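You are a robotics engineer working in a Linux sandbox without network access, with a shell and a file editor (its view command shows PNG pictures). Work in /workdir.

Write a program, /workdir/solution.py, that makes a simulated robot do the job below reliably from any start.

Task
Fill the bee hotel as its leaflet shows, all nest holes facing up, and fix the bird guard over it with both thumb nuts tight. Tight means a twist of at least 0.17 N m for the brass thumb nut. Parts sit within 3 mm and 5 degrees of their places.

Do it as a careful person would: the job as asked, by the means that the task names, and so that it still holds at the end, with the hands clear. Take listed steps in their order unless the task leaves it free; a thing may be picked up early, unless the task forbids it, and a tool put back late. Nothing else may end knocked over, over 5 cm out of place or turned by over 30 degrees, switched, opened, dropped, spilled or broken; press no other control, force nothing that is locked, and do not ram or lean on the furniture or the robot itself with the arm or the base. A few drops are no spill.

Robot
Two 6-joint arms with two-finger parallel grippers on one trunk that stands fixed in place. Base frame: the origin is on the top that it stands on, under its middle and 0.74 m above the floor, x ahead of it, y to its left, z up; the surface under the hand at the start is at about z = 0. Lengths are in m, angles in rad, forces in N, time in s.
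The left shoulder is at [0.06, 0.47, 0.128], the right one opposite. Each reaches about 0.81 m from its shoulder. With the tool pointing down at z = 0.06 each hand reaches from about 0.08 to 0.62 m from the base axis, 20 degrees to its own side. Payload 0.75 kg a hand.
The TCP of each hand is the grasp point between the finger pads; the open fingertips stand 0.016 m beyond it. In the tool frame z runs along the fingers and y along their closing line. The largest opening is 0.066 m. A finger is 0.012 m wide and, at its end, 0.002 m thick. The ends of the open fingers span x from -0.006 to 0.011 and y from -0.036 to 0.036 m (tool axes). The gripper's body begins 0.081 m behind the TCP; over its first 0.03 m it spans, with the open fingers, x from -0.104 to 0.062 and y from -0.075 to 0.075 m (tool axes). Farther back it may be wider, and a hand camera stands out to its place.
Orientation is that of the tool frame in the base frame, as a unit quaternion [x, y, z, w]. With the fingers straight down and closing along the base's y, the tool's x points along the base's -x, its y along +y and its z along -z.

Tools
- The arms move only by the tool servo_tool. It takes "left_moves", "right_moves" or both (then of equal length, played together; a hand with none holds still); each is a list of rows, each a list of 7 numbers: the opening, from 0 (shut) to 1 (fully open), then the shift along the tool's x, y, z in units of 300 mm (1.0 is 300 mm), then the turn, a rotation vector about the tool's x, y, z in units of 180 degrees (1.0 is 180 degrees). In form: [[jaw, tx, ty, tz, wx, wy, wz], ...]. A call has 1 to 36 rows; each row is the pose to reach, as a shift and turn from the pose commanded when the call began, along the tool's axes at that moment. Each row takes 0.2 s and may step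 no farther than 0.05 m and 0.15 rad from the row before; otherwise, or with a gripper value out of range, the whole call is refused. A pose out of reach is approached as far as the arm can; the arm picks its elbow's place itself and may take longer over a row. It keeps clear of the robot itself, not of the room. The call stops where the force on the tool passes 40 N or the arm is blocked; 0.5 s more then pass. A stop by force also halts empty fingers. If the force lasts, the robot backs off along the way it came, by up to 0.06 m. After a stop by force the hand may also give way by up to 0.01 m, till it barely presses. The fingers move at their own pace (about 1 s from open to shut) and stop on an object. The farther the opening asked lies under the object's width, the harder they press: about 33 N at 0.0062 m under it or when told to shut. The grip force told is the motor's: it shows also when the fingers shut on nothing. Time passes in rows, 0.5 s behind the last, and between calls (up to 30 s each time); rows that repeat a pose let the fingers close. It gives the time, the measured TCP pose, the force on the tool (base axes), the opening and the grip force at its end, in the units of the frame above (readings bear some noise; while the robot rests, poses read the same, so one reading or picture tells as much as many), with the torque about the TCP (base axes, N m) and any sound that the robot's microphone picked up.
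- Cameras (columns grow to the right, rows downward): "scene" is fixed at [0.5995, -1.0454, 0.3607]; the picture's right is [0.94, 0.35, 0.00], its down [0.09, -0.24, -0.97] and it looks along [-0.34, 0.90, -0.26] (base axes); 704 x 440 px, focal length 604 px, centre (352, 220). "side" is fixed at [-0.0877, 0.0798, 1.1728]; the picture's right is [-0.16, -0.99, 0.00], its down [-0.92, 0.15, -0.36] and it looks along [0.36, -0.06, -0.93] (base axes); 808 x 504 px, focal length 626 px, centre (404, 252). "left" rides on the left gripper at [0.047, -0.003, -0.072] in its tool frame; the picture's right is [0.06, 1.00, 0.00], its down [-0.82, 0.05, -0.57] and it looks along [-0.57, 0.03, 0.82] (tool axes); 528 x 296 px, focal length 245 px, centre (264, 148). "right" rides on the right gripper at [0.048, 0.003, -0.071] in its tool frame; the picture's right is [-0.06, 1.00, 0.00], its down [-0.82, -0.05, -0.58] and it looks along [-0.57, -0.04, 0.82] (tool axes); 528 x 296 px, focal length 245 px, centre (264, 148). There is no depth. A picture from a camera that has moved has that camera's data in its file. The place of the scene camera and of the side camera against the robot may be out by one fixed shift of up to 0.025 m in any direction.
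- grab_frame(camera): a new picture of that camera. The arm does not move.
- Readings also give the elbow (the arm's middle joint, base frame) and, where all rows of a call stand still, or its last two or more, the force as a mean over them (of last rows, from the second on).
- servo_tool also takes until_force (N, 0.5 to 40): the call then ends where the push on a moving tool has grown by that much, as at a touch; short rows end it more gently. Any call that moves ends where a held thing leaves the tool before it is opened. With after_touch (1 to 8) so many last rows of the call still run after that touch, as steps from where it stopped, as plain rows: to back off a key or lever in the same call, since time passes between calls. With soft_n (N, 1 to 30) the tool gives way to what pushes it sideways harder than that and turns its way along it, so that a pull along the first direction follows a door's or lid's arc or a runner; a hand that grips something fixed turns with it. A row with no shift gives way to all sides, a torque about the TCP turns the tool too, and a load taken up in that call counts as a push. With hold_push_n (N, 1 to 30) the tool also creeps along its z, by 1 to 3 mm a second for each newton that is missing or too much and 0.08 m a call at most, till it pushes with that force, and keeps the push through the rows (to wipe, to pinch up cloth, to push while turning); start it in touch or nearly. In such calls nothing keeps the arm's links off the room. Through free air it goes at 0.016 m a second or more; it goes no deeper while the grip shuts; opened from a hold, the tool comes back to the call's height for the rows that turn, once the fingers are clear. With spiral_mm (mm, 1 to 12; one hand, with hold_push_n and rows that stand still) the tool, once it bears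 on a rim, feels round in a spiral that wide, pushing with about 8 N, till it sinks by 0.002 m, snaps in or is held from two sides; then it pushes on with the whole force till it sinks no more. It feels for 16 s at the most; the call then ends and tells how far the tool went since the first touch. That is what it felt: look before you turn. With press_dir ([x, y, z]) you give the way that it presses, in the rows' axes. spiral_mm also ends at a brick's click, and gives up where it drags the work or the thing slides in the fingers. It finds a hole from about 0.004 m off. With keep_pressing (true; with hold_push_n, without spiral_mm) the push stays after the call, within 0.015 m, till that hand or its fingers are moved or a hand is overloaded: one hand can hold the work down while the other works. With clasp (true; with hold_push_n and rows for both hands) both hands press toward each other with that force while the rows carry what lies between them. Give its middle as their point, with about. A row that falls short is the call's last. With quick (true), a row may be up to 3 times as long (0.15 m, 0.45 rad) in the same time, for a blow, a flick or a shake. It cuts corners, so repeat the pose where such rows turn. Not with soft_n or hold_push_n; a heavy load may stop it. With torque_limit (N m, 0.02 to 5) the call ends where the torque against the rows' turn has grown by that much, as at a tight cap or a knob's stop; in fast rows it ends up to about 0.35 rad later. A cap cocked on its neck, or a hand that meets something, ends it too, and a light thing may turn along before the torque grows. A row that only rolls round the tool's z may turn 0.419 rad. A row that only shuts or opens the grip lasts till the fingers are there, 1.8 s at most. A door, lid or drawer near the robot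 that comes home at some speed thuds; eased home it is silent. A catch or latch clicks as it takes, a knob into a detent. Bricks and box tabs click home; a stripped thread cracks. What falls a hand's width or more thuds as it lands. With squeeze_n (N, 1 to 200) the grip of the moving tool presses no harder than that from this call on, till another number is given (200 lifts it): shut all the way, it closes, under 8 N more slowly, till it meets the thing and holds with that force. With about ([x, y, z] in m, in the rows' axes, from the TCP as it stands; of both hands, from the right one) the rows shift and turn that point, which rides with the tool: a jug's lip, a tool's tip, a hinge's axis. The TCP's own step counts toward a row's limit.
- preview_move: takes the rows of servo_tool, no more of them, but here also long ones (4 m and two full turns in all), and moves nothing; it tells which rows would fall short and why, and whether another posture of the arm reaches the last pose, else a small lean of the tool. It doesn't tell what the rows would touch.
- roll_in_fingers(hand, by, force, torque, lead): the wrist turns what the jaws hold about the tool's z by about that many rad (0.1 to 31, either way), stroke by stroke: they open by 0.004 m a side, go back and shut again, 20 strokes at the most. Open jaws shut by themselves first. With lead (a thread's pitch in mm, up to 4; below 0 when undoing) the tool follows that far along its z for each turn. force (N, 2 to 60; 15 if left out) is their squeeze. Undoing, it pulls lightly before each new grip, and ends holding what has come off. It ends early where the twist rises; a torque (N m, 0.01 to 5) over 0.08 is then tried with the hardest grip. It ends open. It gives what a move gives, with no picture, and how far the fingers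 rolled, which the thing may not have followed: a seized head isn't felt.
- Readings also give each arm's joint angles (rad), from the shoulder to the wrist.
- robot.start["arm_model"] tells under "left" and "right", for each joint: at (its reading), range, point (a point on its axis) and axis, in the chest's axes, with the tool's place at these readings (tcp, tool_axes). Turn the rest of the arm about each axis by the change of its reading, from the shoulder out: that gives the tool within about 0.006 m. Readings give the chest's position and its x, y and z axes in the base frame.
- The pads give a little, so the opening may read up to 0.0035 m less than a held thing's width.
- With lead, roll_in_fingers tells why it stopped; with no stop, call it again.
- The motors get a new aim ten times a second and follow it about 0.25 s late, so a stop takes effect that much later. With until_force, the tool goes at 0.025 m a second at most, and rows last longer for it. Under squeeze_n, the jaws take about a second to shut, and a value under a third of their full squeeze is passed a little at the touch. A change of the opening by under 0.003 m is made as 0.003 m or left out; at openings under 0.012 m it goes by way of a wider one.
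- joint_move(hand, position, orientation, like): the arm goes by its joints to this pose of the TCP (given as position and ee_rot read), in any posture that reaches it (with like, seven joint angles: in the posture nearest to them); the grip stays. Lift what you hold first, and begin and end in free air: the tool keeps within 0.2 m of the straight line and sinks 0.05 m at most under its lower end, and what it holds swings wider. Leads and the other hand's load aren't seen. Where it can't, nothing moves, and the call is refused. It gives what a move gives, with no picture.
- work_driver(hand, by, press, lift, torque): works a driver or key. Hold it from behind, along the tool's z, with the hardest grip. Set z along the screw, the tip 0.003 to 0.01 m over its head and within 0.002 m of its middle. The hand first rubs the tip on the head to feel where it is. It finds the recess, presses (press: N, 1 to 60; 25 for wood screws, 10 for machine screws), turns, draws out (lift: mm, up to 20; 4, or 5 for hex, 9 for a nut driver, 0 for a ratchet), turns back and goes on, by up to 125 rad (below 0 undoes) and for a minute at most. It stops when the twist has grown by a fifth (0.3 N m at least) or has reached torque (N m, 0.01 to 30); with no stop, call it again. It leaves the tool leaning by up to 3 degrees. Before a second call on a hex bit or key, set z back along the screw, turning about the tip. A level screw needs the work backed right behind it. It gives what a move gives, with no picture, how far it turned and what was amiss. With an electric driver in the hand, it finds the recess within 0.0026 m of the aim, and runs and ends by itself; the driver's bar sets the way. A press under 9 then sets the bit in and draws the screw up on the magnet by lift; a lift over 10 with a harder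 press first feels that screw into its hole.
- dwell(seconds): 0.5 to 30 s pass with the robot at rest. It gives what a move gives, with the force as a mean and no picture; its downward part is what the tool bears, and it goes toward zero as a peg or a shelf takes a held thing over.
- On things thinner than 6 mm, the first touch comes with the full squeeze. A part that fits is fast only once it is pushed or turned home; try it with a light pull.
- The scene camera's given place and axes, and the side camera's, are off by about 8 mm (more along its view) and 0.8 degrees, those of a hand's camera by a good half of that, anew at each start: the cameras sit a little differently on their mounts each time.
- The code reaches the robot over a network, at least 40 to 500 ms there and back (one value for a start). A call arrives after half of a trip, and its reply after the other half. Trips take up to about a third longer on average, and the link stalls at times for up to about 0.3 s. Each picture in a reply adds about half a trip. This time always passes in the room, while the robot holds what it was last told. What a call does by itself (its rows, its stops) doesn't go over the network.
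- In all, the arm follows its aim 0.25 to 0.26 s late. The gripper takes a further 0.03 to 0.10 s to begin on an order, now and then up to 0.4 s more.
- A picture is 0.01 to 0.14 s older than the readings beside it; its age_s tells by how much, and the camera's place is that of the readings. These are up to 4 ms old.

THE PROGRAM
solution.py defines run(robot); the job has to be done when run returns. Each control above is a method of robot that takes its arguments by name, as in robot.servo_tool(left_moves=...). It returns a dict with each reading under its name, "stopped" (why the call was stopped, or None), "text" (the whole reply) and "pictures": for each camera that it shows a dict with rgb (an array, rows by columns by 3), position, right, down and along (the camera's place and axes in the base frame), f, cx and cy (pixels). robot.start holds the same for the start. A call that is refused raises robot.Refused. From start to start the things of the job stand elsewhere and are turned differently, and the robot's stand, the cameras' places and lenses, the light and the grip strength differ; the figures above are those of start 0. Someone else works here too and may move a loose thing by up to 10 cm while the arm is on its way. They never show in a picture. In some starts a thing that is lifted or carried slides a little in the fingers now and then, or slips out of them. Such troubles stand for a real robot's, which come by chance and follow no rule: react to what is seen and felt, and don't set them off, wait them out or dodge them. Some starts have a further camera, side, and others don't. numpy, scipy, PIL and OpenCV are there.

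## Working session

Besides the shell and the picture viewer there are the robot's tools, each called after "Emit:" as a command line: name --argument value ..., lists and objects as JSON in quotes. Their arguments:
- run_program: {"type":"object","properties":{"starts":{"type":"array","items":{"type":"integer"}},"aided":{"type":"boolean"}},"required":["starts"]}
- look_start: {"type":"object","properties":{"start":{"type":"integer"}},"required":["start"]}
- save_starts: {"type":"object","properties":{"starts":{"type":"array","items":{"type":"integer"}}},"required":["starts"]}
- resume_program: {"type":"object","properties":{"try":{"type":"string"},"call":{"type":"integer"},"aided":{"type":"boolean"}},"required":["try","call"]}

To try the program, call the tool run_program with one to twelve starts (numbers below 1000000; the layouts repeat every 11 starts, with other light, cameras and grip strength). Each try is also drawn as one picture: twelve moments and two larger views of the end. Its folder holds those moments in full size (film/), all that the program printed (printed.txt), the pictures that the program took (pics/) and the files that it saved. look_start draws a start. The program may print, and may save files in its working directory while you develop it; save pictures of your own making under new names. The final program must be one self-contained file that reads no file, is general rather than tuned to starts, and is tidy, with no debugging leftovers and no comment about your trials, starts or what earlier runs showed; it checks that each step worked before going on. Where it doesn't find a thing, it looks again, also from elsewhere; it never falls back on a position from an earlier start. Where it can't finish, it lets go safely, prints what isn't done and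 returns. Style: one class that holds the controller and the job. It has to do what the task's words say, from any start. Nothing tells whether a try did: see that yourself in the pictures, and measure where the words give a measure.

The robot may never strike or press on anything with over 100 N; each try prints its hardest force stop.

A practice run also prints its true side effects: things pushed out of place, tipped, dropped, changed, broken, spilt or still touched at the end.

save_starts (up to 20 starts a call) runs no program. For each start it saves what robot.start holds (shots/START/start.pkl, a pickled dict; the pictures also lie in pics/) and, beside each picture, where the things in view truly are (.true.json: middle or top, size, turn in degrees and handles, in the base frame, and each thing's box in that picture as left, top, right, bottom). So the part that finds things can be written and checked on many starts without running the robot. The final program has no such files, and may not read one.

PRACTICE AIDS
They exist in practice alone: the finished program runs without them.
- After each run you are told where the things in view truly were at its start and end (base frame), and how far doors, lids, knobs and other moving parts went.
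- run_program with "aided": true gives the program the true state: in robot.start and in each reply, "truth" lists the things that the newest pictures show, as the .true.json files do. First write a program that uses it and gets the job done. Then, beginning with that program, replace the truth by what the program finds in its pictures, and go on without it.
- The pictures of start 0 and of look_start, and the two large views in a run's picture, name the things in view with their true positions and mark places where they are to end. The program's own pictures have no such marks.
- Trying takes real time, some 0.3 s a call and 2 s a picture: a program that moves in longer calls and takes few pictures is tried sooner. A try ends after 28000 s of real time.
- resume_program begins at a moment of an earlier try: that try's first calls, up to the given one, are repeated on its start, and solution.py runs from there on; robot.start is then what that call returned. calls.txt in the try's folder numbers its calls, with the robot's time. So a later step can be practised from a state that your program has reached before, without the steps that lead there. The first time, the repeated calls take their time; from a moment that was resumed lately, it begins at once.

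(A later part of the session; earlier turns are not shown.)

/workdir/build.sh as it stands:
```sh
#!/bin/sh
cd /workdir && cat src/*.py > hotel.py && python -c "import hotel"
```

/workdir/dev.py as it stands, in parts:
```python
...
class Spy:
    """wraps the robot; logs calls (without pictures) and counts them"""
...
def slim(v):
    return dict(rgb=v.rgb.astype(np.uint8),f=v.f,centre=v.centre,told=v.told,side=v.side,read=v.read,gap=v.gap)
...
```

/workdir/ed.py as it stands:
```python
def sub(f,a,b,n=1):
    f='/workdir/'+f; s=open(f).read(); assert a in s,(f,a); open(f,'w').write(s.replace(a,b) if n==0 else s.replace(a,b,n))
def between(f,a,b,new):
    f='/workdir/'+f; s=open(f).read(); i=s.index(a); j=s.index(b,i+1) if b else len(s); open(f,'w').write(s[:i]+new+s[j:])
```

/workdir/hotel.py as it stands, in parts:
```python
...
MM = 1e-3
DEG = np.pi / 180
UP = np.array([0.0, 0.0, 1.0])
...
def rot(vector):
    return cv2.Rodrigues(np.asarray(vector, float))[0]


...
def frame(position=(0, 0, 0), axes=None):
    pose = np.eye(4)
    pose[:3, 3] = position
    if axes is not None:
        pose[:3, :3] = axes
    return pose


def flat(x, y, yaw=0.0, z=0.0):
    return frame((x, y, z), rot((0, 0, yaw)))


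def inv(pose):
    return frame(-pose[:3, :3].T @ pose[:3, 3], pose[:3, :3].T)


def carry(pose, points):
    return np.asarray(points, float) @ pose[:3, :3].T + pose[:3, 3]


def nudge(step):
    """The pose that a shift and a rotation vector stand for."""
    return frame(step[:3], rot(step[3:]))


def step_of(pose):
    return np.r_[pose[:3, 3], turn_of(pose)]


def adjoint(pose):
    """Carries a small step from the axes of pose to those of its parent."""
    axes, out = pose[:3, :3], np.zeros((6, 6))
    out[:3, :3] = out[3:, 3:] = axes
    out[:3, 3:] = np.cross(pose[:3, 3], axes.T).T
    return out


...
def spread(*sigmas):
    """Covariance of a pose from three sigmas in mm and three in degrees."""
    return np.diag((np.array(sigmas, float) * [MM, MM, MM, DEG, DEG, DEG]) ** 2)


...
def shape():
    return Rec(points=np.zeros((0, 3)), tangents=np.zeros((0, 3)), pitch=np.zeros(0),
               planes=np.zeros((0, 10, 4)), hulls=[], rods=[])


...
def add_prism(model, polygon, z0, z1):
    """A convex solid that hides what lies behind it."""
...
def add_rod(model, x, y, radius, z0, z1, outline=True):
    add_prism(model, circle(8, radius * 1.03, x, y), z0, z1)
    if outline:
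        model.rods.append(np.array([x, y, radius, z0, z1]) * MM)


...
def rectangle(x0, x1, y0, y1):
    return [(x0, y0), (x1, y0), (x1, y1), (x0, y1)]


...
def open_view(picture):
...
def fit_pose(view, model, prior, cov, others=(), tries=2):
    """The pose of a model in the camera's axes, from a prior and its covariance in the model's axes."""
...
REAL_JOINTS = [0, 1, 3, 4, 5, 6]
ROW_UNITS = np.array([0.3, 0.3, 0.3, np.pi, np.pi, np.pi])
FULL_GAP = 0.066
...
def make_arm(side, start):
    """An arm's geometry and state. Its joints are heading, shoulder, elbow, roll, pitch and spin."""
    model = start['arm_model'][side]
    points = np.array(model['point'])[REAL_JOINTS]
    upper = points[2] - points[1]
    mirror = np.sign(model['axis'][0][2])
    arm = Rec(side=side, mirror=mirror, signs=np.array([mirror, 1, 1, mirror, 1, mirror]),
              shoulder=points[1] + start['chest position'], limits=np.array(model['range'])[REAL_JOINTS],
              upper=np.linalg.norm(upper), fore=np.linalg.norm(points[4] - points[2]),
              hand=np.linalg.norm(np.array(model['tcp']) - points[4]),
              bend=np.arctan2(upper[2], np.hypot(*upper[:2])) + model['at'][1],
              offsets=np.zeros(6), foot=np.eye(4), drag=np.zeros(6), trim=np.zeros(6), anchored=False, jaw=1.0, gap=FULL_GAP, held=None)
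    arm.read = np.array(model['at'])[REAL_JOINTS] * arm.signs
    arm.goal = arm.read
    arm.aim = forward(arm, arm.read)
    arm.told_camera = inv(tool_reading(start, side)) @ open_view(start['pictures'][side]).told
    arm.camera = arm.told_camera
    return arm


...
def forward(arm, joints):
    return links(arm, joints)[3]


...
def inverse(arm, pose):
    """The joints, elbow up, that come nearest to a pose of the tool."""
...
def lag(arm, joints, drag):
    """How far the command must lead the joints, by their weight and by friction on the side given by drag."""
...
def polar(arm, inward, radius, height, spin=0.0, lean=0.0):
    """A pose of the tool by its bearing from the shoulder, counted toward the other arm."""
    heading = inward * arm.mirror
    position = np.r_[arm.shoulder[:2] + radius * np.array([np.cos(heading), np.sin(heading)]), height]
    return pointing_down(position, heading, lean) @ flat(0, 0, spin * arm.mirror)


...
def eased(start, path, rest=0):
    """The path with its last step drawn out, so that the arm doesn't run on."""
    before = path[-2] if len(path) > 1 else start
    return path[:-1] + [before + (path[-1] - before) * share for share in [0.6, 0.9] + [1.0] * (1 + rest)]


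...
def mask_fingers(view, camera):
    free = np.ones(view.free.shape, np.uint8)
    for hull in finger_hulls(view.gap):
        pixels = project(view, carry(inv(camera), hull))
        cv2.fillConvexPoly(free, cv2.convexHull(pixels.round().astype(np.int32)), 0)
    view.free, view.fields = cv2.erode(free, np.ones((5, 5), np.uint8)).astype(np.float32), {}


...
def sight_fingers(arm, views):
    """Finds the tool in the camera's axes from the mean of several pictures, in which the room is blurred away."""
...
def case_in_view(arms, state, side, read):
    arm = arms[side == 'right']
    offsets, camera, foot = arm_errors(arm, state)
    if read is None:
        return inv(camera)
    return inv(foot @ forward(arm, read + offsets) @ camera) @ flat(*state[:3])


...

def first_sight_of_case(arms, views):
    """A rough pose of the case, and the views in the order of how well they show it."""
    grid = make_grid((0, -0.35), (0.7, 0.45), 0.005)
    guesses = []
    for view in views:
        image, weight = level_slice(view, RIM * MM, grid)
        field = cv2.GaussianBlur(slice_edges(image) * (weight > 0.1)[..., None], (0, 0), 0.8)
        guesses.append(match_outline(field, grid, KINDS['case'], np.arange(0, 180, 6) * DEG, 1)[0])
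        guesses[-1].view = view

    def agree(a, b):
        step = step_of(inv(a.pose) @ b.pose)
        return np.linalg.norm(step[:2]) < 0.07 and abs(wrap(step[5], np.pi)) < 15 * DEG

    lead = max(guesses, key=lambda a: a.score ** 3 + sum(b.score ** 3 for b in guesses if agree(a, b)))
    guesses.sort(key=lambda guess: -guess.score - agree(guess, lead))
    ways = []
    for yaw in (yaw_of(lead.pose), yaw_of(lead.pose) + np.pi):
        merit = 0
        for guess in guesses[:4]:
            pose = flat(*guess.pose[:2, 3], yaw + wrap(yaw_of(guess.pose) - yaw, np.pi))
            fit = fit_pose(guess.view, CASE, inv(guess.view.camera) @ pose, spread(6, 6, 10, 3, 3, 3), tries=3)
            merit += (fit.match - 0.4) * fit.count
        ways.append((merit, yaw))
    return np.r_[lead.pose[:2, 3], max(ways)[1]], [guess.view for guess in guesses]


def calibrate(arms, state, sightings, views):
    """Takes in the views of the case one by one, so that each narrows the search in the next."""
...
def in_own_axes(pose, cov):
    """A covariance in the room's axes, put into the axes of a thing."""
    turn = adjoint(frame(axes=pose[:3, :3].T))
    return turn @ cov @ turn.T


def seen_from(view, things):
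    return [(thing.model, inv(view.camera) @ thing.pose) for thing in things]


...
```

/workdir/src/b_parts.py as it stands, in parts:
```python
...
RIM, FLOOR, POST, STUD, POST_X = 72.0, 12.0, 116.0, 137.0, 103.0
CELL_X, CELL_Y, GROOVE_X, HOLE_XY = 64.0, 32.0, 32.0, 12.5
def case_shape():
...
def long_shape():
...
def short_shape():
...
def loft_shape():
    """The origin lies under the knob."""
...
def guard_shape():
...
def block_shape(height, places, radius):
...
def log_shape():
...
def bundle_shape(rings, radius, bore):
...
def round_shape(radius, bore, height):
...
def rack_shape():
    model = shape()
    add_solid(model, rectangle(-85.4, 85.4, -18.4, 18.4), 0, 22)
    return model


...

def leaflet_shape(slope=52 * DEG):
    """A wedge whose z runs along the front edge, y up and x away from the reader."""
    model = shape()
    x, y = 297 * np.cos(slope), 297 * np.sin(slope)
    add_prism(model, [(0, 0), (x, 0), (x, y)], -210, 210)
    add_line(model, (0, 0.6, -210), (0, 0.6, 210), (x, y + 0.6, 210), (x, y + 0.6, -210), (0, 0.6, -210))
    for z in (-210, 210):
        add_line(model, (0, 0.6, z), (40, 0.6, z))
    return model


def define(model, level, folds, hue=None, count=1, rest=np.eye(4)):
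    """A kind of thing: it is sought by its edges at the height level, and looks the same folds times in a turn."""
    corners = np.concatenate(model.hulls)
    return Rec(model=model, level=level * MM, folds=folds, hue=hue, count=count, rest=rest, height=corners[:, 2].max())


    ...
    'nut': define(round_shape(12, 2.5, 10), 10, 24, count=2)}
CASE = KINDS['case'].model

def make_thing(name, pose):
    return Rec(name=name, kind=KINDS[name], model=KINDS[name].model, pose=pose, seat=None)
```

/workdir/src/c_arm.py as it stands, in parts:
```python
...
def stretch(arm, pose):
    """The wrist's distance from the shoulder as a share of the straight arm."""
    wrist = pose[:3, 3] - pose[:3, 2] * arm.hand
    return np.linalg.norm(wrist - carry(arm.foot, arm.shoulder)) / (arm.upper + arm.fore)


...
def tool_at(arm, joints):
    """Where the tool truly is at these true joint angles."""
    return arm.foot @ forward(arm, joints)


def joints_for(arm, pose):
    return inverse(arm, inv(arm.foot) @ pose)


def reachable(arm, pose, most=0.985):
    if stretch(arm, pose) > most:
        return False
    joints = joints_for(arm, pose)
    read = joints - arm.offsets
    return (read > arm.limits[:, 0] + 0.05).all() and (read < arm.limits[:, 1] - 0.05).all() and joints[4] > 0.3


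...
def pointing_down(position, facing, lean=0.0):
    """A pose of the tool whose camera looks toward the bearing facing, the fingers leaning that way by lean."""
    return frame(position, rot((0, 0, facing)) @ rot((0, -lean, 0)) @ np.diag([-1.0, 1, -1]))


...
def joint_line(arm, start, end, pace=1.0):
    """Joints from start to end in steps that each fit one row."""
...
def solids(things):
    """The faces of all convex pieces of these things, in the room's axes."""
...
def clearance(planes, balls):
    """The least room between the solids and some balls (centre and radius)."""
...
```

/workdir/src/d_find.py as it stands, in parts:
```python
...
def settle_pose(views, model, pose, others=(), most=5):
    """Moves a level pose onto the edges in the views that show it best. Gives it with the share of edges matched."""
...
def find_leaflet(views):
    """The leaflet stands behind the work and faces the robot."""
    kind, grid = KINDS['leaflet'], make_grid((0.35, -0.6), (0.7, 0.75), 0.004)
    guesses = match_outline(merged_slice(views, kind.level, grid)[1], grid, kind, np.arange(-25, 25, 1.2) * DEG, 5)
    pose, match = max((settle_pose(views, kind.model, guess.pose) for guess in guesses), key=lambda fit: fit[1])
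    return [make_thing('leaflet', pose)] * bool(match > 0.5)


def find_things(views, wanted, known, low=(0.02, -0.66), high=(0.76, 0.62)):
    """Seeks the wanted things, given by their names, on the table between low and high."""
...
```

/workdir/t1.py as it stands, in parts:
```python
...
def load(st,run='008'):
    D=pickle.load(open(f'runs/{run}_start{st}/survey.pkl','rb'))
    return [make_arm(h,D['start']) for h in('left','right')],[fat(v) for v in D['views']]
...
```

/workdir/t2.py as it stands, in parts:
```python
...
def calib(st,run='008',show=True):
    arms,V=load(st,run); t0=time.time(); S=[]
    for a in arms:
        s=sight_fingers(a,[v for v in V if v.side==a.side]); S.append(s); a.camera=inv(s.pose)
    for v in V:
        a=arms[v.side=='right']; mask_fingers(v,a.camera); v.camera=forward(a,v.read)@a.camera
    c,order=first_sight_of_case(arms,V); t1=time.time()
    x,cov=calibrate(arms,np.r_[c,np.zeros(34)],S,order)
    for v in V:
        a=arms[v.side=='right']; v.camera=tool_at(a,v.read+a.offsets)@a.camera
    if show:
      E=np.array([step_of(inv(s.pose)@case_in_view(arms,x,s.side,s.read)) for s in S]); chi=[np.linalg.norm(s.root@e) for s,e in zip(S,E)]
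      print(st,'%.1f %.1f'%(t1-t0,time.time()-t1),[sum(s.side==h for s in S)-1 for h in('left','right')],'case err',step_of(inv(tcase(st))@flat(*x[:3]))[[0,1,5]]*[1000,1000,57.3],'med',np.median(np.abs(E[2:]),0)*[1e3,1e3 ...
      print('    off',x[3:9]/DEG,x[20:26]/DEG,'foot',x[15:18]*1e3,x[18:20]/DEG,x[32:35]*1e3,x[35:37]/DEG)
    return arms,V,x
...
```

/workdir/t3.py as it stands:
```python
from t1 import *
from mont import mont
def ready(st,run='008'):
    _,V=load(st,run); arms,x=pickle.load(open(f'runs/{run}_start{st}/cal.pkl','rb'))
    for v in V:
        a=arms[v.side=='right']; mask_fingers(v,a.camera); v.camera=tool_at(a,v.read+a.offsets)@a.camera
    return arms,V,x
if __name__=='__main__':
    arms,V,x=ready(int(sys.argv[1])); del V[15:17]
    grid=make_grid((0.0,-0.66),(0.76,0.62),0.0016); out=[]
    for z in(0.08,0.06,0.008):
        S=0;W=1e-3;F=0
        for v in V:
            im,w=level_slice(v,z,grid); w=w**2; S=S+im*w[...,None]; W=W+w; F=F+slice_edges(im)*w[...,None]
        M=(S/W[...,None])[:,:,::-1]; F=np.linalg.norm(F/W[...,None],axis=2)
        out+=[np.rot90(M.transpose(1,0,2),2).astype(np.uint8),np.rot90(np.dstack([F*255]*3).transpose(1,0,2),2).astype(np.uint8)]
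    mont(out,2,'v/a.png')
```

```bash
cd /workdir && python - <<'E'
from ed import *
sub('src/b_parts.py',"slope=52 * DEG","slope=60 * DEG")
sub('src/d_find.py',"""    pose, match = max((settle_pose(views, kind.model, guess.pose) for guess in guesses), key=lambda fit: fit[1])
    return [make_thing('leaflet', pose)] * bool(match > 0.5)""","""    fits = [settle_pose(views, kind.model, guess.pose) + (guess.score,) for guess in guesses]
    pose, match, _ = max(fits, key=lambda fit: fit[1] + 0.5 * fit[2])
    return [make_thing('leaflet', pose)] * bool(match > 0.55)""")
between('src/b_parts.py','def define',"CASE = KINDS",'''def fixtures_shape(arms):
    """The table, the arms' feet and the mast."""
    model = shape()
    add_prism(model, rectangle(-2000, 2000, -2000, 2000), -100, 0)
    for radius, height in ((56, 25), (42, 90), (30, 700)):
        add_rod(model, 0, 0, radius, 0, height)
    for arm in arms:
        add_rod(model, *arm.shoulder[:2] / MM, 105, 0, 25)
        add_rod(model, *arm.shoulder[:2] / MM, 75, 0, 170)
    return model


def define(model, level, folds, count=1, width=0, holds=(), facings=2, entry=RIM, squeeze=200, rest=np.eye(4)):
    """A kind of thing. It is sought by its edges at the height level and looks the same folds times in a turn.
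    It is gripped across width at one of the points holds, and its foot meets its seat's mouth at the height entry."""
    corners = np.concatenate(model.hulls)
    points = np.r_[model.points[::6], corners]
    return Rec(model=model, level=level * MM, folds=folds, count=count, rest=rest, height=corners[:, 2].max(),
               width=width * MM, holds=np.array(holds) * MM, facings=facings, entry=entry * MM, squeeze=squeeze,
               balls=np.c_[points, np.zeros(len(points))])


def define_filling(model, height, folds, width):
    return define(model, height, folds, width=width, holds=[(0, 0, height - 9)], facings=4 if folds == 4 else 24)


KINDS = {
    'case': define(case_shape(), RIM, 1),
    'leaflet': define(leaflet_shape(), 0.6, 1, rest=frame(axes=rot((np.pi / 2, 0, 0)))),
    'rack': define(rack_shape(), 22, 2),
    'long divider': define(long_shape(), 60, 2, width=14, holds=[(0, 0, 50)]),
    'short divider': define(short_shape(), 60, 2, count=2, width=14, holds=[(-24, 0, 50), (24, 0, 50)]),
    'loft': define(loft_shape(), 55, 1, width=16, holds=[(0, 0, 71)], facings=24, entry=94.7),
    'guard': define(guard_shape(), 6, 2, width=15, holds=[(0, 0, 15.5)], entry=STUD),
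    'tube holder': define_filling(block_shape(76, (-HOLE_XY, HOLE_XY), 6.2), 76, 4, 48),
    'oak block': define_filling(block_shape(80, (-15, 0, 15), 3.4), 80, 4, 48),
    'blue block': define_filling(block_shape(80, (-16.5, -5.5, 5.5, 16.5), 1.7), 80, 4, 48),
    'birch log': define_filling(log_shape(), 80, 6, 48),
    'bamboo bundle': define_filling(bundle_shape([(6, 15.55)], 7.9, 4.5), 80, 6, 47),
    'reed bundle': define_filling(bundle_shape([(6, 9.4), (12, 18.7)], 4.8, 2.6), 80, 6, 47),
    'tube': define(round_shape(6, 3.4, 84), 84, 24, count=4, width=12, holds=[(0, 0, 79)], facings=24,
                   entry=FLOOR + 76, squeeze=8),
    'nut': define(round_shape(12, 2.5, 10), 10, 24, count=2, width=24, holds=[(0, 0, 9)], facings=24, entry=STUD)}
''')
open('src/b_parts.py','a').write('''

def seat(x, y, yaw=0.0, z=FLOOR):
    return flat(x * MM, y * MM, yaw * DEG, z * MM)


# What the leaflet shows, in its order: each part with its seat in the case, whose roof lies toward +y.
FILLING = [
    ('long divider', seat(0, 0)), ('short divider', seat(-GROOVE_X, 0, 90)), ('short divider', seat(GROOVE_X, 0, 90)),
    ('loft', seat(0, 98.7)),
    ('bamboo bundle', seat(-CELL_X, CELL_Y)), ('blue block', seat(0, CELL_Y)), ('reed bundle', seat(CELL_X, CELL_Y)),
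    ('oak block', seat(-CELL_X, -CELL_Y)), ('tube holder', seat(0, -CELL_Y)), ('birch log', seat(CELL_X, -CELL_Y))]
''')
open('src/c_arm.py','a').write('''

def box_balls(low, high, radius):
    ticks = [np.linspace(a + 0.7 * radius, b - 0.7 * radius, int((b - a) / (1.3 * radius)) + 1) for a, b in zip(low, high)]
    centres = np.stack(np.meshgrid(*ticks), -1).reshape(-1, 3)
    return np.c_[centres, np.full(len(centres), radius)]


def finger_balls():
    """One shut finger, in mm."""
    balls = [box_balls((-9, 2, -81), (26, 45, -38), 10)]
    for back in (0.6, 3, 6, 10, 14, 18, 23, 28, 34, 40, 47):
        for x in np.linspace(-1.3 - 0.355 * back, 8.6 + 0.2 * back, int(3 + back / 10)):
            balls.append([(x, y, 16 - back, 0.6) for y in (0.6 + 0.096 * back, 1.3 + 0.43 * back)])
    return np.concatenate(balls)


FINGER = finger_balls() * MM
PALM = np.concatenate([box_balls((-30, -75, -108), (30, 75, -81), 14), box_balls((28, -14, -95), (62, 14, -66), 10),
                       box_balls((-104, -25, -150), (-25, 25, -95), 16), box_balls((-38, -38, -230), (38, 38, -105), 24)]) * MM


def hand_balls(gap):
    finger = FINGER + [0, gap / 2, 0, 0]
    return np.concatenate([finger, finger * [1, -1, 1, 1], PALM])


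def moved(pose, balls):
    return np.c_[carry(pose, balls[:, :3]), balls[:, 3]]


def lifted(pose, height):
    return frame(UP * height) @ pose


def within_reach(arm, pose, pivot):
    """The pose, leaning outward about a point of the tool no more than it takes to reach it; None if that won't do."""
    point = carry(pose, pivot)
    axis = np.cross(point - arm.shoulder, UP)
    for angle in np.arange(0, 45, 1.5) * DEG:
        leaning = frame(point, rot(axis / np.linalg.norm(axis) * angle)) @ frame(-point) @ pose
        if reachable(arm, leaning):
            return leaning
    return None


def column(arm, pose, rise, pivot):
    """Joint angles from a pose of the tool straight up by rise; None if they are out of reach."""
    poses = [within_reach(arm, lifted(pose, z), pivot) for z in np.linspace(0, rise, int(rise / 0.022) + 2)[1:]]
    return None if any(each is None for each in poses) else [joints_for(arm, each) for each in poses]


def route(arm, start, end, planes, gap, load=None):
    """A path in joint angles between two poses of the tool, up, across and down, that touches nothing."""
    hand = hand_balls(gap)
    whole = hand if load is None else np.r_[hand, load]
    pivot = np.zeros(3) if load is None else load[:, :3].mean(0) * 1.5
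    for height in (0.165, 0.135, 0.112, 0.2, 0.24):
        rises = [max(height - moved(pose, whole)[:, 2].min(), 1e-4) for pose in (start, end)]
        up, down = column(arm, start, rises[0], pivot), column(arm, end, rises[1], pivot)
        if up is None or down is None:
            continue
        across = joint_line(arm, up[-1], down[-1])
        fine = joint_line(arm, up[-1], down[-1], 0.5)
        if (all(clearance(planes, moved(tool_at(arm, joints), whole)) > 0.012 for joints in fine)
                and all(clearance(planes, moved(tool_at(arm, joints), hand)) > 0.001 for joints in up + down)):
            return up + across + down[-2::-1] + [joints_for(arm, end)]
    return None


# ---------------------------------------------------------------- choosing a grip

PAD = np.array([2.5, 0, 9]) * MM
LEANS = np.array([0, 10, 20, 28, 35, 42, 50, -10, -20]) * DEG
OPEN_BY, LET_GO_BY = 0.012, 0.006


def strain(arm, pose, rise):
    """How awkward it is to work at a pose of the tool and up to rise above it."""
    top = lifted(pose, rise)
    if not reachable(arm, top) or not reachable(arm, pose):
        return np.inf
    return (max(stretch(arm, top) - 0.88, 0) / 0.1) ** 2 + (max(abs(joints_for(arm, pose)[5]) - 2.2, 0) / 0.8) ** 2


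def room_for(planes, pose, gap, rises):
    hand = hand_balls(gap)
    return min(clearance(planes, moved(lifted(pose, rise), hand)) for rise in rises)


def grips_on(arm, thing, leans):
    """The grips that an arm can reach, each with the tool's pose in the thing's axes."""
    found = []
    for point in thing.kind.holds:
        for facing in np.arange(thing.kind.facings) * 2 * np.pi / thing.kind.facings:
            for lean in leans:
                grip = pointing_down(point, facing, lean) @ frame(-PAD)
                cost = 0.5 * strain(arm, thing.pose @ grip, 0.03) + (lean / (28 * DEG)) ** 2
                if cost < np.inf:
                    found.append(Rec(pose=grip, cost=cost, room=None))
    return found


def plan_move(arm, thing, goals, rise, planes, leans=LEANS):
    """The best way for an arm to take a thing and set it down at one of the goals, coming from rise above."""
    options = []
    for grip in grips_on(arm, thing, leans):
        spin = joints_for(arm, thing.pose @ grip.pose)[5]
        for goal in goals:
            cost = grip.cost + strain(arm, goal @ grip.pose, rise)
            if cost < np.inf:
                options.append((cost + 0.1 * abs(joints_for(arm, goal @ grip.pose)[5] - spin), grip, goal))
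    best, width = None, thing.kind.width
    for cost, grip, goal in sorted(options, key=lambda option: option[0]):
        if best and cost > best.cost:
            break
        if grip.room is None:
            grip.room = room_for(planes, thing.pose @ grip.pose, width + OPEN_BY, (0.0005, 0.012, 0.03))
        room = room_for(planes, goal @ grip.pose, width + LET_GO_BY, (0.003, 0.015, 0.03)) if grip.room > 0 else 0
        cost += sum(max(1 - each / 0.008, 0) for each in (grip.room, room))
        if room > 0 and (not best or cost < best.cost) and route(
                arm, thing.pose @ grip.pose, lifted(goal @ grip.pose, rise), planes, width, moved(inv(grip.pose), thing.kind.balls)):
            best = Rec(arm=arm, grip=grip.pose, goal=goal, cost=cost)
    return best


def turned_ways(pose, folds):
    return [pose @ flat(0, 0, 2 * np.pi * i / folds) for i in range(folds)]
''')
E
./build.sh; cat > t7.py <<'E'
from t3 import *
import os
W=[k for k,v in KINDS.items() if k not in('case','tube','leaflet') for _ in range(v.count)]
def scene(st):
    f=f'runs/008_start{st}/scene.pkl'
    if not os.path.exists(f):
        arms,V,x=ready(st); del V[15:17]; K=[make_thing('case',flat(*x[:3]))]+find_leaflet(V); K+=find_things(V,W,K)[0]
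        pickle.dump([(t.name,t.pose) for t in K],open(f,'wb'))
    arms,x=pickle.load(open(f'runs/008_start{st}/cal.pkl','rb')); T=[make_thing(*t) for t in pickle.load(open(f,'rb'))]
    rack=[t for t in T if t.name=='rack'][0]
    T+=[make_thing('tube',rack.pose@flat(x*MM,0,0,0.005)) for x in(-63,-21,21,63)]
    return arms,T
if __name__=='__main__':
  for st in map(int,sys.argv[1:]):
    arms,T=scene(st); case=T[0]; fix=Rec(model=fixtures_shape(arms),pose=np.eye(4)); s=''; t0=time.time()
    steps=FILLING+[('tube',seat(i*12.5,-32+j*12.5,0,18)) for i in(-1,1) for j in(-1,1)]+[('guard',seat(0,0,0,POST))]+[('nut',seat(i*103,0,0,124)) for i in(-1,1)]
    for name,S in steps:
        t=[t for t in T if t.name==name and t.seat is None][0]; P=solids([u for u in T if u is not t]+[fix]); G=case.pose@S
        rise=max(t.kind.entry+0.008,0.1)-S[2,3]; s+=' '+name[:4]+':'
        for a in arms:
            p=plan_move(a,t,turned_ways(G,t.kind.folds),rise,P)
            if p: s+='%s%.0f(%.1f)'%(a.side[0].upper(),np.arccos(min(1,-p.grip[2,2]))/DEG,p.cost)
        t.pose=G; t.seat=S
    print(st,T[1].name,T[1].pose[:2,3].round(2),'%.0fs'%(time.time()-t0),s)
E
(python t7.py 0 1 2 3 4 5 > /tmp/a.txt & python t7.py 6 7 8 9 10 > /tmp/b.txt; wait; cat /tmp/a.txt /tmp/b.txt)
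```

```text
0 leaflet [0.56 0.29] 14s  long:L10(0.5) shor:R10(0.6) shor:R10(0.2) loft:L28(1.2) bamb:R20(1.3) blue:R20(0.9) reed:R0(0.2) oak :R20(1.0) tube:R0(0.9) birc:L28(1.9)R35(3.1) tube:L42(3.5)R10(0.6) tube:L35(2.6)R10(0.8) tube:L20(1.6)R0(0.5) tube:L20(1.3)R10(0.7) guar:L10(0.6) nut:R20(2.8) nut:R0(0.8)
1 leaflet [0.54 0.4 ] 8s  long:L0(0.1) shor:R28(2.1) shor:R28(1.6) loft:L0(0.1) bamb:R35(2.6) blue:L28(1.9)R28(2.2) reed:R28(1.7) oak : tube: birc:L10(0.7)R42(4.3) tube:L28(2.1)R50(4.7) tube:L20(1.4)R42(3.8) tube:L10(1.0)R50(4.5) tube:L10(0.7)R42(3.6) guar:L0(0.1) nut:L0(1.1)R50(5.3) nut:R28(3.1)
2 leaflet [0.53 0.41] 6s  long:L0(0.0) shor: shor:R50(5.1) loft:L10(0.3) bamb:L20(1.3) blue:L0(0.1)R42(3.6) reed:R28(1.7) oak :R50(4.5) tube:R28(3.0) birc:R20(1.6) tube:L50(4.9)R35(2.7) tube:L42(3.5)R35(3.1) tube:L28(2.1)R28(2.2) tube:L20(1.5)R28(2.5) guar:L0(0.0) nut: nut:L0(1.4)R10(1.7)
3 leaflet [0.53 0.37] 6s  long:L0(0.1) shor:L28(2.3) shor: loft:L10(0.4) bamb:R50(4.4) blue:R35(2.9) reed:L50(5.0)R20(1.5) oak :R42(3.9) tube:R28(2.7) birc:R20(1.4) tube:L50(4.8)R35(2.5) tube:L35(2.9)R35(2.8) tube:L28(2.0)R28(2.0) tube:L20(1.5)R28(2.3) guar:L0(0.1) nut:L10(1.4) nut:L50(5.2)R20(1.7)
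4 leaflet [0.53 0.38] 8s  long:L10(0.3) shor:R10(0.9) shor:L28(1.3)R20(1.2) loft:L0(0.2) bamb:L10(0.6)R20(1.8) blue:L42(3.2) reed:R35(3.2) oak :R10(0.8) tube:R20(1.5) birc:R28(1.6) tube:R10(1.1) tube:L50(4.7)R20(1.3) tube:L35(2.7)R20(1.2) tube:L28(1.9)R20(1.6) guar:L10(0.2) nut:L35(3.2)R20(1.8) nut:L28(2.6)R28(3.2)
5 leaflet [0.54 0.33] 14s  long:L0(0.2) shor:R10(0.1) shor:R10(0.2) loft:L0(0.2) bamb:L0(0.3)R35(3.4) blue:R20(1.0) reed:R20(1.3) oak :R0(0.2) tube:R10(1.0) birc:R42(3.1) tube:R0(0.4) tube:R0(0.6) tube:L42(3.6)R0(0.5) tube:L35(2.5)R10(0.7) guar:L0(0.3) nut:R0(0.8) nut:L10(1.8)R20(1.9)
6 leaflet [0.55 0.31] 4s  long:L0(0.1) shor:R28(2.1) shor:R20(1.2) loft:L20(0.8) bamb:L20(1.5)R35(2.5) blue:R28(2.1) reed:R20(1.1) oak : tube: birc:L35(2.7)R42(3.5) tube:R42(3.5) tube:L50(4.8)R35(2.9) tube:L42(3.3)R35(3.1) tube:L28(2.0)R35(2.6) guar:L0(0.1) nut:R50(5.3) nut:R20(2.0)
7 leaflet [0.54 0.33] 9s  long:L0(0.1) shor:R35(2.9) shor:R20(1.3) loft:L10(0.4)R35(2.2) bamb:L0(0.3)R35(2.9) blue:R28(2.3) reed:R20(1.0) oak :R35(2.5) tube:R20(1.8) birc:L35(2.7)R10(0.7) tube:R20(1.4) tube:L50(4.9)R28(1.9) tube:L42(3.3)R20(1.2) tube:L28(2.0)R20(1.4) guar:L0(0.1) nut:R50(5.0) nut:R0(1.0)
8 leaflet [0.54 0.28] 11s  long:L10(0.2)R20(1.3) shor:R10(1.7) shor:R10(0.3) loft:L20(1.3) bamb:R28(1.8) blue:R20(1.0) reed:R10(0.4) oak :R28(1.7) tube:R28(2.2) birc:L20(1.2)R0(0.1) tube:R10(0.9) tube:R20(1.1) tube:L50(4.6)R10(0.7) tube:L42(3.4)R10(0.8) guar:L10(0.3) nut:L28(2.8)R28(3.1) nut:R0(0.8)
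9 leaflet [0.55 0.38] 4s  long:L0(0.1) shor:R28(1.9) shor:R28(1.8) loft:L10(0.6) bamb:R35(2.3) blue:R35(2.6) reed:R20(1.4) oak : tube: birc:R28(2.3) tube:R42(3.7) tube:L50(4.9)R35(2.9) tube:L42(3.4)R35(3.2) tube:L28(2.1)R35(2.7) guar:L0(0.1) nut:L50(5.2)R50(5.6) nut:L35(3.5)R20(2.1)
10 leaflet [0.54 0.32] 7s  long:L20(1.2) shor:R10(0.4) shor:R20(1.5) loft:L10(0.7) bamb:R0(0.4) blue:L20(1.1)R20(1.0) reed:R28(1.6) oak :R10(1.1) tube:R20(2.3) birc:L28(1.9)R35(2.6) tube:R20(1.7) tube:R20(1.4) tube:R28(2.1) tube:L42(3.4)R20(1.8) guar:L20(1.1) nut:R0(0.9) nut:R35(3.6)
```

```bash
cd /workdir && cat > src/e_job.py <<'E'


# ---------------------------------------------------------------- the job

# Where each hand looks from: degrees toward the other arm, radius, spin and lean.
SURVEY = {
    'left': [(0, 0.2, 0, -12), (35, 0.2, 0, -12), (70, 0.2, 0, -12), (72, 0.32, 0, 0), (45, 0.32, 0, 0), (18, 0.32, 0, 0),
             (-8, 0.32, 0, 0), (30, 0.42, 0, 0), (48, 0.44, 0, 0), (64, 0.44, 0, 0), (78, 0.44, 0, 0), (68, 0.54, 150, 22),
             (54, 0.54, 150, 22)],
    'right': [(-25, 0.2, 0, -12), (8, 0.2, 0, -12), (40, 0.2, 0, -12), (72, 0.2, 0, -12), (75, 0.32, 0, 0), (48, 0.32, 0, 0),
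              (20, 0.32, 0, 0), (-10, 0.32, 0, 0), (-8, 0.44, 0, 0), (14, 0.44, 0, 0), (36, 0.44, 0, 0), (58, 0.44, 0, 0),
              (78, 0.44, 0, 0), (66, 0.55, 165, 25), (46, 0.55, 165, 25), (26, 0.55, 165, 25), (6, 0.55, 165, 25)]}
RUN_UP = np.array([6, 15, 12, 11, 12, 15]) * 1e-3


class Trouble(Exception):
    pass


class BeeHotel:
    def __init__(self, robot):
        self.robot = robot
        self.arms = [make_arm(side, robot.start) for side in ('left', 'right')]
        self.fixtures = Rec(model=fixtures_shape(self.arms), pose=np.eye(4))
        self.things = []
        self.case = None
        self.note(robot.start)

    # ------------------------------------------------------------ moving

    def note(self, reply):
        for arm in self.arms:
            pose = forward(arm, np.array(reply[arm.side + '_joint angles'])[REAL_JOINTS] * arm.signs)
            arm.read = inverse(arm, frame(reply[arm.side + '_position'], pose[:3, :3]))
            arm.gap = reply[arm.side + '_finger_gap']
        return reply

    def tool(self, arm):
        return tool_at(arm, arm.read + arm.offsets)

    def anchor(self, arm):
        """Makes the commanded pose known again. The hand must be in free air."""
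        joints = arm.goal - arm.offsets
        aim = forward(arm, joints + lag(arm, arm.goal, arm.drag))
        self.note(self.robot.joint_move(
            hand=arm.side, position=aim[:3, 3].tolist(), orientation=Rotation.from_matrix(aim[:3, :3]).as_quat().tolist(),
            like=np.insert(joints * arm.signs, 2, 0).tolist()))
        arm.aim, arm.anchored, arm.trim = aim, True, np.zeros(6)

    def play(self, arm, path, **options):
        """Leads the arm through these true joint angles, one row each, allowing for sag and friction."""
        aims = []
        for joints in path:
            arm.drag = np.clip(arm.drag + (joints - arm.goal) / 0.002, -1, 1)
            arm.goal = joints
            aim = forward(arm, joints - arm.offsets + lag(arm, joints, arm.drag) + arm.trim)
            before = aims[-1] if aims else arm.aim
            step = step_of(inv(before) @ aim)
            count = int(max(np.linalg.norm(step[:3]) / 0.049, np.linalg.norm(step[3:]) / 0.148)) + 1
            aims += [before @ nudge(step * (i + 1) / count) for i in range(count)]
        while aims:
            steps = np.array([step_of(inv(arm.aim) @ aim) for aim in aims[:36]])
            count = int(np.argmax(np.r_[np.linalg.norm(steps[:, 3:], axis=1) > 1.5, True]))
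            rows = np.c_[np.full(count, arm.jaw), steps[:count] / ROW_UNITS].tolist()
            reply = self.note(self.robot.servo_tool(**{arm.side + '_moves': rows}, **options))
            arm.aim, aims = aims[count - 1], aims[count:]
            if reply['stopped']:
                self.say('STOPPED', reply['stopped'])  #D
                self.lose_track(arm)
                break
        return reply

    def lose_track(self, arm):
        """After a call that gave way or was cut short, the commanded pose is only known roughly."""
        arm.goal, arm.drag, arm.trim, arm.anchored = arm.read + arm.offsets, np.zeros(6), np.zeros(6), False
        arm.aim = forward(arm, arm.read + lag(arm, arm.goal, arm.drag))

    def swing(self, arm, pose):
        self.play(arm, eased(arm.goal, joint_line(arm, arm.goal, joints_for(arm, pose)), 2))

    def glide(self, arm, pose, step=0.012):
        """Moves the tool along a straight line."""
        start = tool_at(arm, arm.goal)
        way = step_of(inv(start) @ pose)
        count = int(max(np.linalg.norm(way[:3]), 0.15 * np.linalg.norm(way[3:])) / step) + 1
        return self.play(arm, eased(arm.goal, [joints_for(arm, start @ nudge(way * (i + 1) / count)) for i in range(count)]))

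    def obstacles(self, *spared):
        return solids([thing for thing in self.things if not any(thing is each for each in spared)] + [self.fixtures])

    def travel(self, arm, pose):
        """Goes up, across and down to a pose, once the other arm is out of the way."""
        other = self.arms[arm is self.arms[0]]
        if other.goal[0] * other.mirror > 0:
            self.park(other)
        load = moved(arm.hold, arm.held.kind.balls) if arm.held else None
        path = route(arm, tool_at(arm, arm.goal), pose, self.obstacles(arm.held), arm.gap, load)
        if path is None:
            raise Trouble('no clear way for the %s arm' % arm.side)
        arm.trim = np.zeros(6)
        self.play(arm, eased(arm.goal, path, 2))

    def park(self, arm):
        pose = polar(arm, -10 * DEG, 0.24, 0.27)
        self.play(arm, route(arm, tool_at(arm, arm.goal), pose, self.obstacles(), arm.gap))

    def set_jaw(self, arm, gap, **options):
        arm.jaw = min(gap / FULL_GAP, 1.0)
        return self.note(self.robot.servo_tool(**{arm.side + '_moves': [[arm.jaw] + [0.0] * 6]}, **options))

    def run_up(self, arm, target, rise):
        """Comes down to these joint angles in one and the same way each time, so that the miss repeats."""
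        way = joints_for(arm, lifted(tool_at(arm, target), rise)) - target
        way = np.maximum(np.abs(way), RUN_UP) * np.where(np.abs(way) > RUN_UP / 2, np.sign(way), [1, -1, 1, -1, 1, 1])
        self.play(arm, [target + way * share for share in (1, 1, 0.7, 0.4, 0.15, 0, 0)])
        return target - arm.read - arm.offsets

    def approach(self, arm, pose, points, tolerance, tries, rise=0.012):
        """Repeats the run-up, trimming the command, until these points of the tool stand right as seen from above."""
        target = joints_for(arm, pose)
        for attempt in range(tries):
            error = self.run_up(arm, target, rise)
            miss = carry(self.tool(arm), points) - carry(pose, points)
            self.say('  run-up', 'err', error * 1000, 'miss', miss.mean(0) * 1000, np.abs(miss[:, :2]).max() * 1000)  #D
            if np.linalg.norm(miss[:, :2], axis=1).max() < tolerance and abs(miss[:, 2].mean()) < 2 * MM:
                return True
            arm.trim = arm.trim + error * max(1 / (attempt + 1), 0.4) * (attempt < tries - 1)
        return False

    # ------------------------------------------------------------ looking

    def look(self, arm):
        for _ in range(3):
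            before = forward(arm, arm.read)
            view = open_view(self.robot.grab_frame(camera=arm.side)['pictures'][arm.side])
            arm.read = inverse(arm, view.told @ inv(arm.told_camera))
            self.say('  look', step_of(inv(before) @ forward(arm, arm.read)) * 1000, quiet=True)  #D
            if np.linalg.norm(forward(arm, arm.read)[:3, 3] - before[:3, 3]) < 1.2 * MM:
                break
        view.side, view.read, view.gap = arm.side, arm.read, arm.gap
        self.locate(view)
        self.keep(view)  #D
        return view

    def locate(self, view):
        arm = self.arms[view.side == 'right']
        view.camera = tool_at(arm, view.read + arm.offsets) @ arm.camera
        mask_fingers(view, arm.camera)

    def survey(self):
        """Looks the table over, calibrates the arms on the case and finds everything."""
        views, sightings = [], []
        for arm in self.arms:
            self.anchor(arm)
            self.swing(arm, polar(arm, -10 * DEG, 0.24, 0.29))
        for arm in self.arms:
            for inward, radius, spin, lean in SURVEY[arm.side]:
                self.swing(arm, polar(arm, inward * DEG, radius, 0.29 + 0.03 * (lean > 0), spin * DEG, lean * DEG))
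                views.append(self.look(arm))
            self.swing(arm, polar(arm, -10 * DEG, 0.24, 0.29))
            sightings.append(sight_fingers(arm, [view for view in views if view.side == arm.side]))
            arm.camera = inv(sightings[-1].pose)
        for view in views:
            self.locate(view)
        place, best_first = first_sight_of_case(views)
        state = calibrate(self.arms, np.r_[place, np.zeros(34)], sightings, best_first)[0]
        self.say('calibrated', [sum(s.side == a.side for s in sightings) for a in self.arms], state[:3], np.array([np.linalg.norm(s.root @ step_of(inv(s.pose) @ case_in_view(self.arms, state, s.side, s.read))) for s in sightings]).round(1))  #D
        for arm in self.arms:
            arm.goal = arm.goal + arm.offsets
        for view in views:
            self.locate(view)
        self.case = make_thing('case', flat(*state[:3]))
        self.things = [self.case] + find_leaflet(views)
        wanted = [name for name, kind in KINDS.items() if name not in ('case', 'leaflet', 'tube') for _ in range(kind.count)]
        self.things += find_things(views, wanted, self.things)[0]
        self.say('found', ' '.join('%s:%.2f' % (t.name[:4], getattr(t, 'match', 0)) for t in self.things))  #D
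        rack = self.loose('rack')[0]
        self.things += [make_thing('tube', rack.pose @ flat(x * MM, 0, 0, 0.005)) for x in (-63, -21, 21, 63)]

    def loose(self, name):
        return [thing for thing in self.things if thing.name == name and thing.seat is None]

    def sight(self, view, thing, doubt, tries=1):
        """Fits a thing in a picture, starting from its known pose with a covariance in the room's axes."""
        near = [other for other in self.things if other is not thing and np.linalg.norm(other.pose[:2, 3] - thing.pose[:2, 3]) < 0.25]
        fit = fit_pose(view, thing.model, inv(view.camera) @ thing.pose, in_own_axes(thing.pose, doubt), seen_from(view, near), tries)
        fit.pose = view.camera @ fit.pose
        self.say('  sight', thing.name, 'match %.2f n %d' % (fit.match, fit.count), step_of(inv(thing.pose) @ fit.pose) * [1e3, 1e3, 1e3, 57.3, 57.3, 57.3])  #D
        return fit

    def sight_held(self, arm, view):
        """Finds how the held thing sits in the fingers."""
        lever = adjoint(inv(arm.hold) @ frame(PAD))
        round_thing = arm.held.kind.facings > 4
        doubt = lever @ spread(1.5, 0.4, 1.5, 0.6, 3, 3 if round_thing else 0.5) @ lever.T
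        fit = fit_pose(view, arm.held.model, inv(arm.camera) @ arm.hold, doubt)
        self.say('  held', 'match %.2f n %d' % (fit.match, fit.count), step_of(inv(arm.hold) @ arm.camera @ fit.pose) * [1e3, 1e3, 1e3, 57.3, 57.3, 57.3], 'gap', arm.gap * 1000)  #D
        if fit.match > 0.5:
            arm.hold = arm.camera @ fit.pose
        arm.held.pose = self.tool(arm) @ arm.hold
        return fit

    # ------------------------------------------------------------ handling

    def pick(self, arm, thing, grip):
        self.set_jaw(arm, thing.kind.width + OPEN_BY)
        self.travel(arm, lifted(thing.pose @ grip, 0.03))
        if not arm.anchored:
            self.anchor(arm)
        fit = self.sight(self.look(arm), thing, spread(3, 3, 0.7, 0.3, 0.3, 2))
        if fit.match < 0.55:
            raise Trouble('the %s is not where it was' % thing.name)
        thing.pose = fit.pose
        self.approach(arm, thing.pose @ grip, PAD[None], 1.2 * MM, 4)
        self.sight(self.look(arm), thing, spread(2, 2, 1, 0.3, 0.3, 2))  #D
        reply = self.set_jaw(arm, 0, squeeze_n=thing.kind.squeeze)
        self.say('  gripped', arm.gap * 1000, reply[arm.side + '_grasp_force'])  #D
        if abs(arm.gap - thing.kind.width) > 6 * MM:
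            raise Trouble('the grip on the %s failed' % thing.name)
        hold = inv(self.tool(arm)) @ thing.pose
        hold[1, 3] -= carry(hold, carry(grip, PAD))[1]
        arm.held, arm.hold = thing, hold
        self.glide(arm, lifted(tool_at(arm, arm.goal), 0.015))
        self.sight_held(arm, self.look(arm))

    def let_go(self, arm):
        thing = arm.held
        thing.pose = self.tool(arm) @ arm.hold
        self.set_jaw(arm, arm.gap + LET_GO_BY + 2 * MM)
        arm.held = None
        self.glide(arm, lifted(tool_at(arm, arm.goal), 0.03))
        return thing

    def insert(self, arm, seat):
        """Brings the held thing to its seat in the case and lowers it in."""
        thing = arm.held
        entry = thing.kind.entry - seat[2, 3]
        hover = max(entry + 0.012, 0.1 - seat[2, 3])
        self.travel(arm, lifted(self.case.pose @ seat, hover) @ inv(arm.hold))
        view = self.look(arm)
        self.sight_held(arm, view)
        self.case.pose = self.sight(view, self.case, spread(2, 2, 1, 0.3, 0.3, 0.7)).pose
        foot = carry(arm.hold, thing.model.points[thing.model.points[:, 2] < MM][::10])
        for attempt in range(4):
            goal = self.case.pose @ seat @ inv(arm.hold)
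            self.approach(arm, lifted(goal, entry + 3 * MM), foot, 0.6 * MM, 8)
            view = self.look(arm)  #D
            self.sight_held(arm, view)  #D
            self.sight(view, self.case, spread(2, 2, 1, 0.3, 0.3, 0.7))  #D
            heights = [entry - 0.006] + list(np.linspace(entry - 0.006, 0, 5)[1:])
            for height in heights:
                reply = self.glide(arm, lifted(goal, height), 0.004)
                miss = step_of(inv(self.case.pose @ seat) @ self.tool(arm) @ arm.hold) - height * np.r_[UP, 0, 0, 0]
                self.say('  down', round(height * 1000), miss * [1e3, 1e3, 1e3, 57.3, 57.3, 57.3], reply[arm.side + '_wrist_force'])  #D
                if miss[2] > 4.5 * MM:
                    break
            else:
                break
            self.sight_held(arm, self.look(arm))
            self.glide(arm, lifted(goal, entry + 0.012))
        self.sight_held(arm, self.look(arm))  #D
        self.let_go(arm)
        thing.pose, thing.seat = self.case.pose @ seat, seat
        view = self.look(arm)
        self.sight(view, self.case, spread(2, 2, 1, 0.3, 0.3, 0.7))  #D
        self.sight(view, thing, spread(1.5, 1.5, 5, 1, 1, 2), 2)  #D

    def fit_in(self, name, seat):
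        """Takes one thing of this name to its seat."""
        plans = []
        for thing in self.loose(name):
            rise = max(thing.kind.entry + 0.012, 0.1) - seat[2, 3]
            for arm in self.arms:
                plan = plan_move(arm, thing, turned_ways(self.case.pose @ seat, thing.kind.folds), rise, self.obstacles(thing))
                if plan:
                    plan.thing = thing
                    plans.append(plan)
        if not plans:
            raise Trouble('no way to move the %s' % name)
        plan = min(plans, key=lambda each: each.cost)
        self.say('STEP', name, plan.arm.side, 'lean %.0f cost %.1f' % (np.arccos(min(1, -plan.grip[2, 2])) / DEG, plan.cost))  #D
        seat = inv(self.case.pose) @ plan.goal
        self.pick(plan.arm, plan.thing, plan.grip)
        self.insert(plan.arm, seat)
E
python - <<'E'
from ed import *
sub('src/d_find.py',"def first_sight_of_case(arms, views)","def first_sight_of_case(views)")
sub('t2.py',"first_sight_of_case(arms,V)","first_sight_of_case(V)")
sub('src/c_arm.py',"held=None)","held=None, hold=None)")
E
cat >> dev.py <<'E'
def devclass():
    import hotel as H, cv2, os
    class Dev(H.BeeHotel):
        def __init__(s,robot):
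            s.f=open('log.txt','w'); s.nv=0; os.makedirs('vw',exist_ok=True); s.t0=time.time()
            super().__init__(Spy(robot))
        def say(s,*a,quiet=False):
            w=[('%.2f'%x if isinstance(x,float) else str(x)) for x in a]
            print('%d %.0f'%(s.robot.n,s.robot.last['t']),('~' if quiet else '')+' '.join(w),file=s.f,flush=True)
        def keep(s,v):
            a=s.arms[v.side=='right']
            pickle.dump(dict(slim(v),camera=v.camera,mount=a.camera,things=[(t.name,t.pose,t.seat) for t in s.things],held=a.held and [t is a.held for t in s.things].index(True),hold=a.hold),open('vw/%04d.pkl'%s.robot.n,'wb'))
        def peek(s,cam='scene'):
            s.robot.grab_frame(camera=cam)
        def save(s,tag):
            A=[{k:v for k,v in vars(a).items() if k!='held'} for a in s.arms]
            pickle.dump(dict(n=s.robot.n,arms=A,held=[a.held and [t is a.held for t in s.things].index(True) for a in s.arms],things=[{k:v for k,v in vars(t).items() if k not in('kind','model')} for t in s.things]),open('state_%s.pkl'%tag,'wb'))
            s.say('CHECKPOINT',tag,'call',s.robot.n)
        def dump(s): pickle.dump(dict(log=s.robot.log,start={k:v for k,v in s.robot.start.items() if k!='pictures'}),open('calls.pkl','wb'))
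    def resumed(robot,path):
        S=pickle.load(open(path,'rb')); s=Dev.__new__(Dev); s.f=open('log.txt','w'); os.makedirs('vw',exist_ok=True); s.robot=Spy(robot,S['n'])
        s.arms=[H.Rec(**a) for a in S['arms']]; s.fixtures=H.Rec(model=H.fixtures_shape(s.arms),pose=np.eye(4)); s.things=[]
        for d in S['things']:
            t=H.make_thing(d['name'],d['pose']); vars(t).update(d); s.things.append(t)
        s.case=s.things[0]
        for a,i in zip(s.arms,S['held']): a.held=s.things[i] if i else None
        return s
    return Dev,resumed
E
cat > solution.py <<'E'
import sys,traceback
sys.path.insert(0,'/workdir')
from hotel import *
from dev import *
def run(robot):
    Dev,resumed=devclass(); B=Dev(robot)
    try:
        B.survey()
        for i,(name,S) in enumerate(FILLING):
            B.save(i); B.fit_in(name,S)
        B.save(10)
    except Exception: B.say(traceback.format_exc()); print(traceback.format_exc()[-400:])
    B.dump()
E
./build.sh
```

```text
(no output)
```

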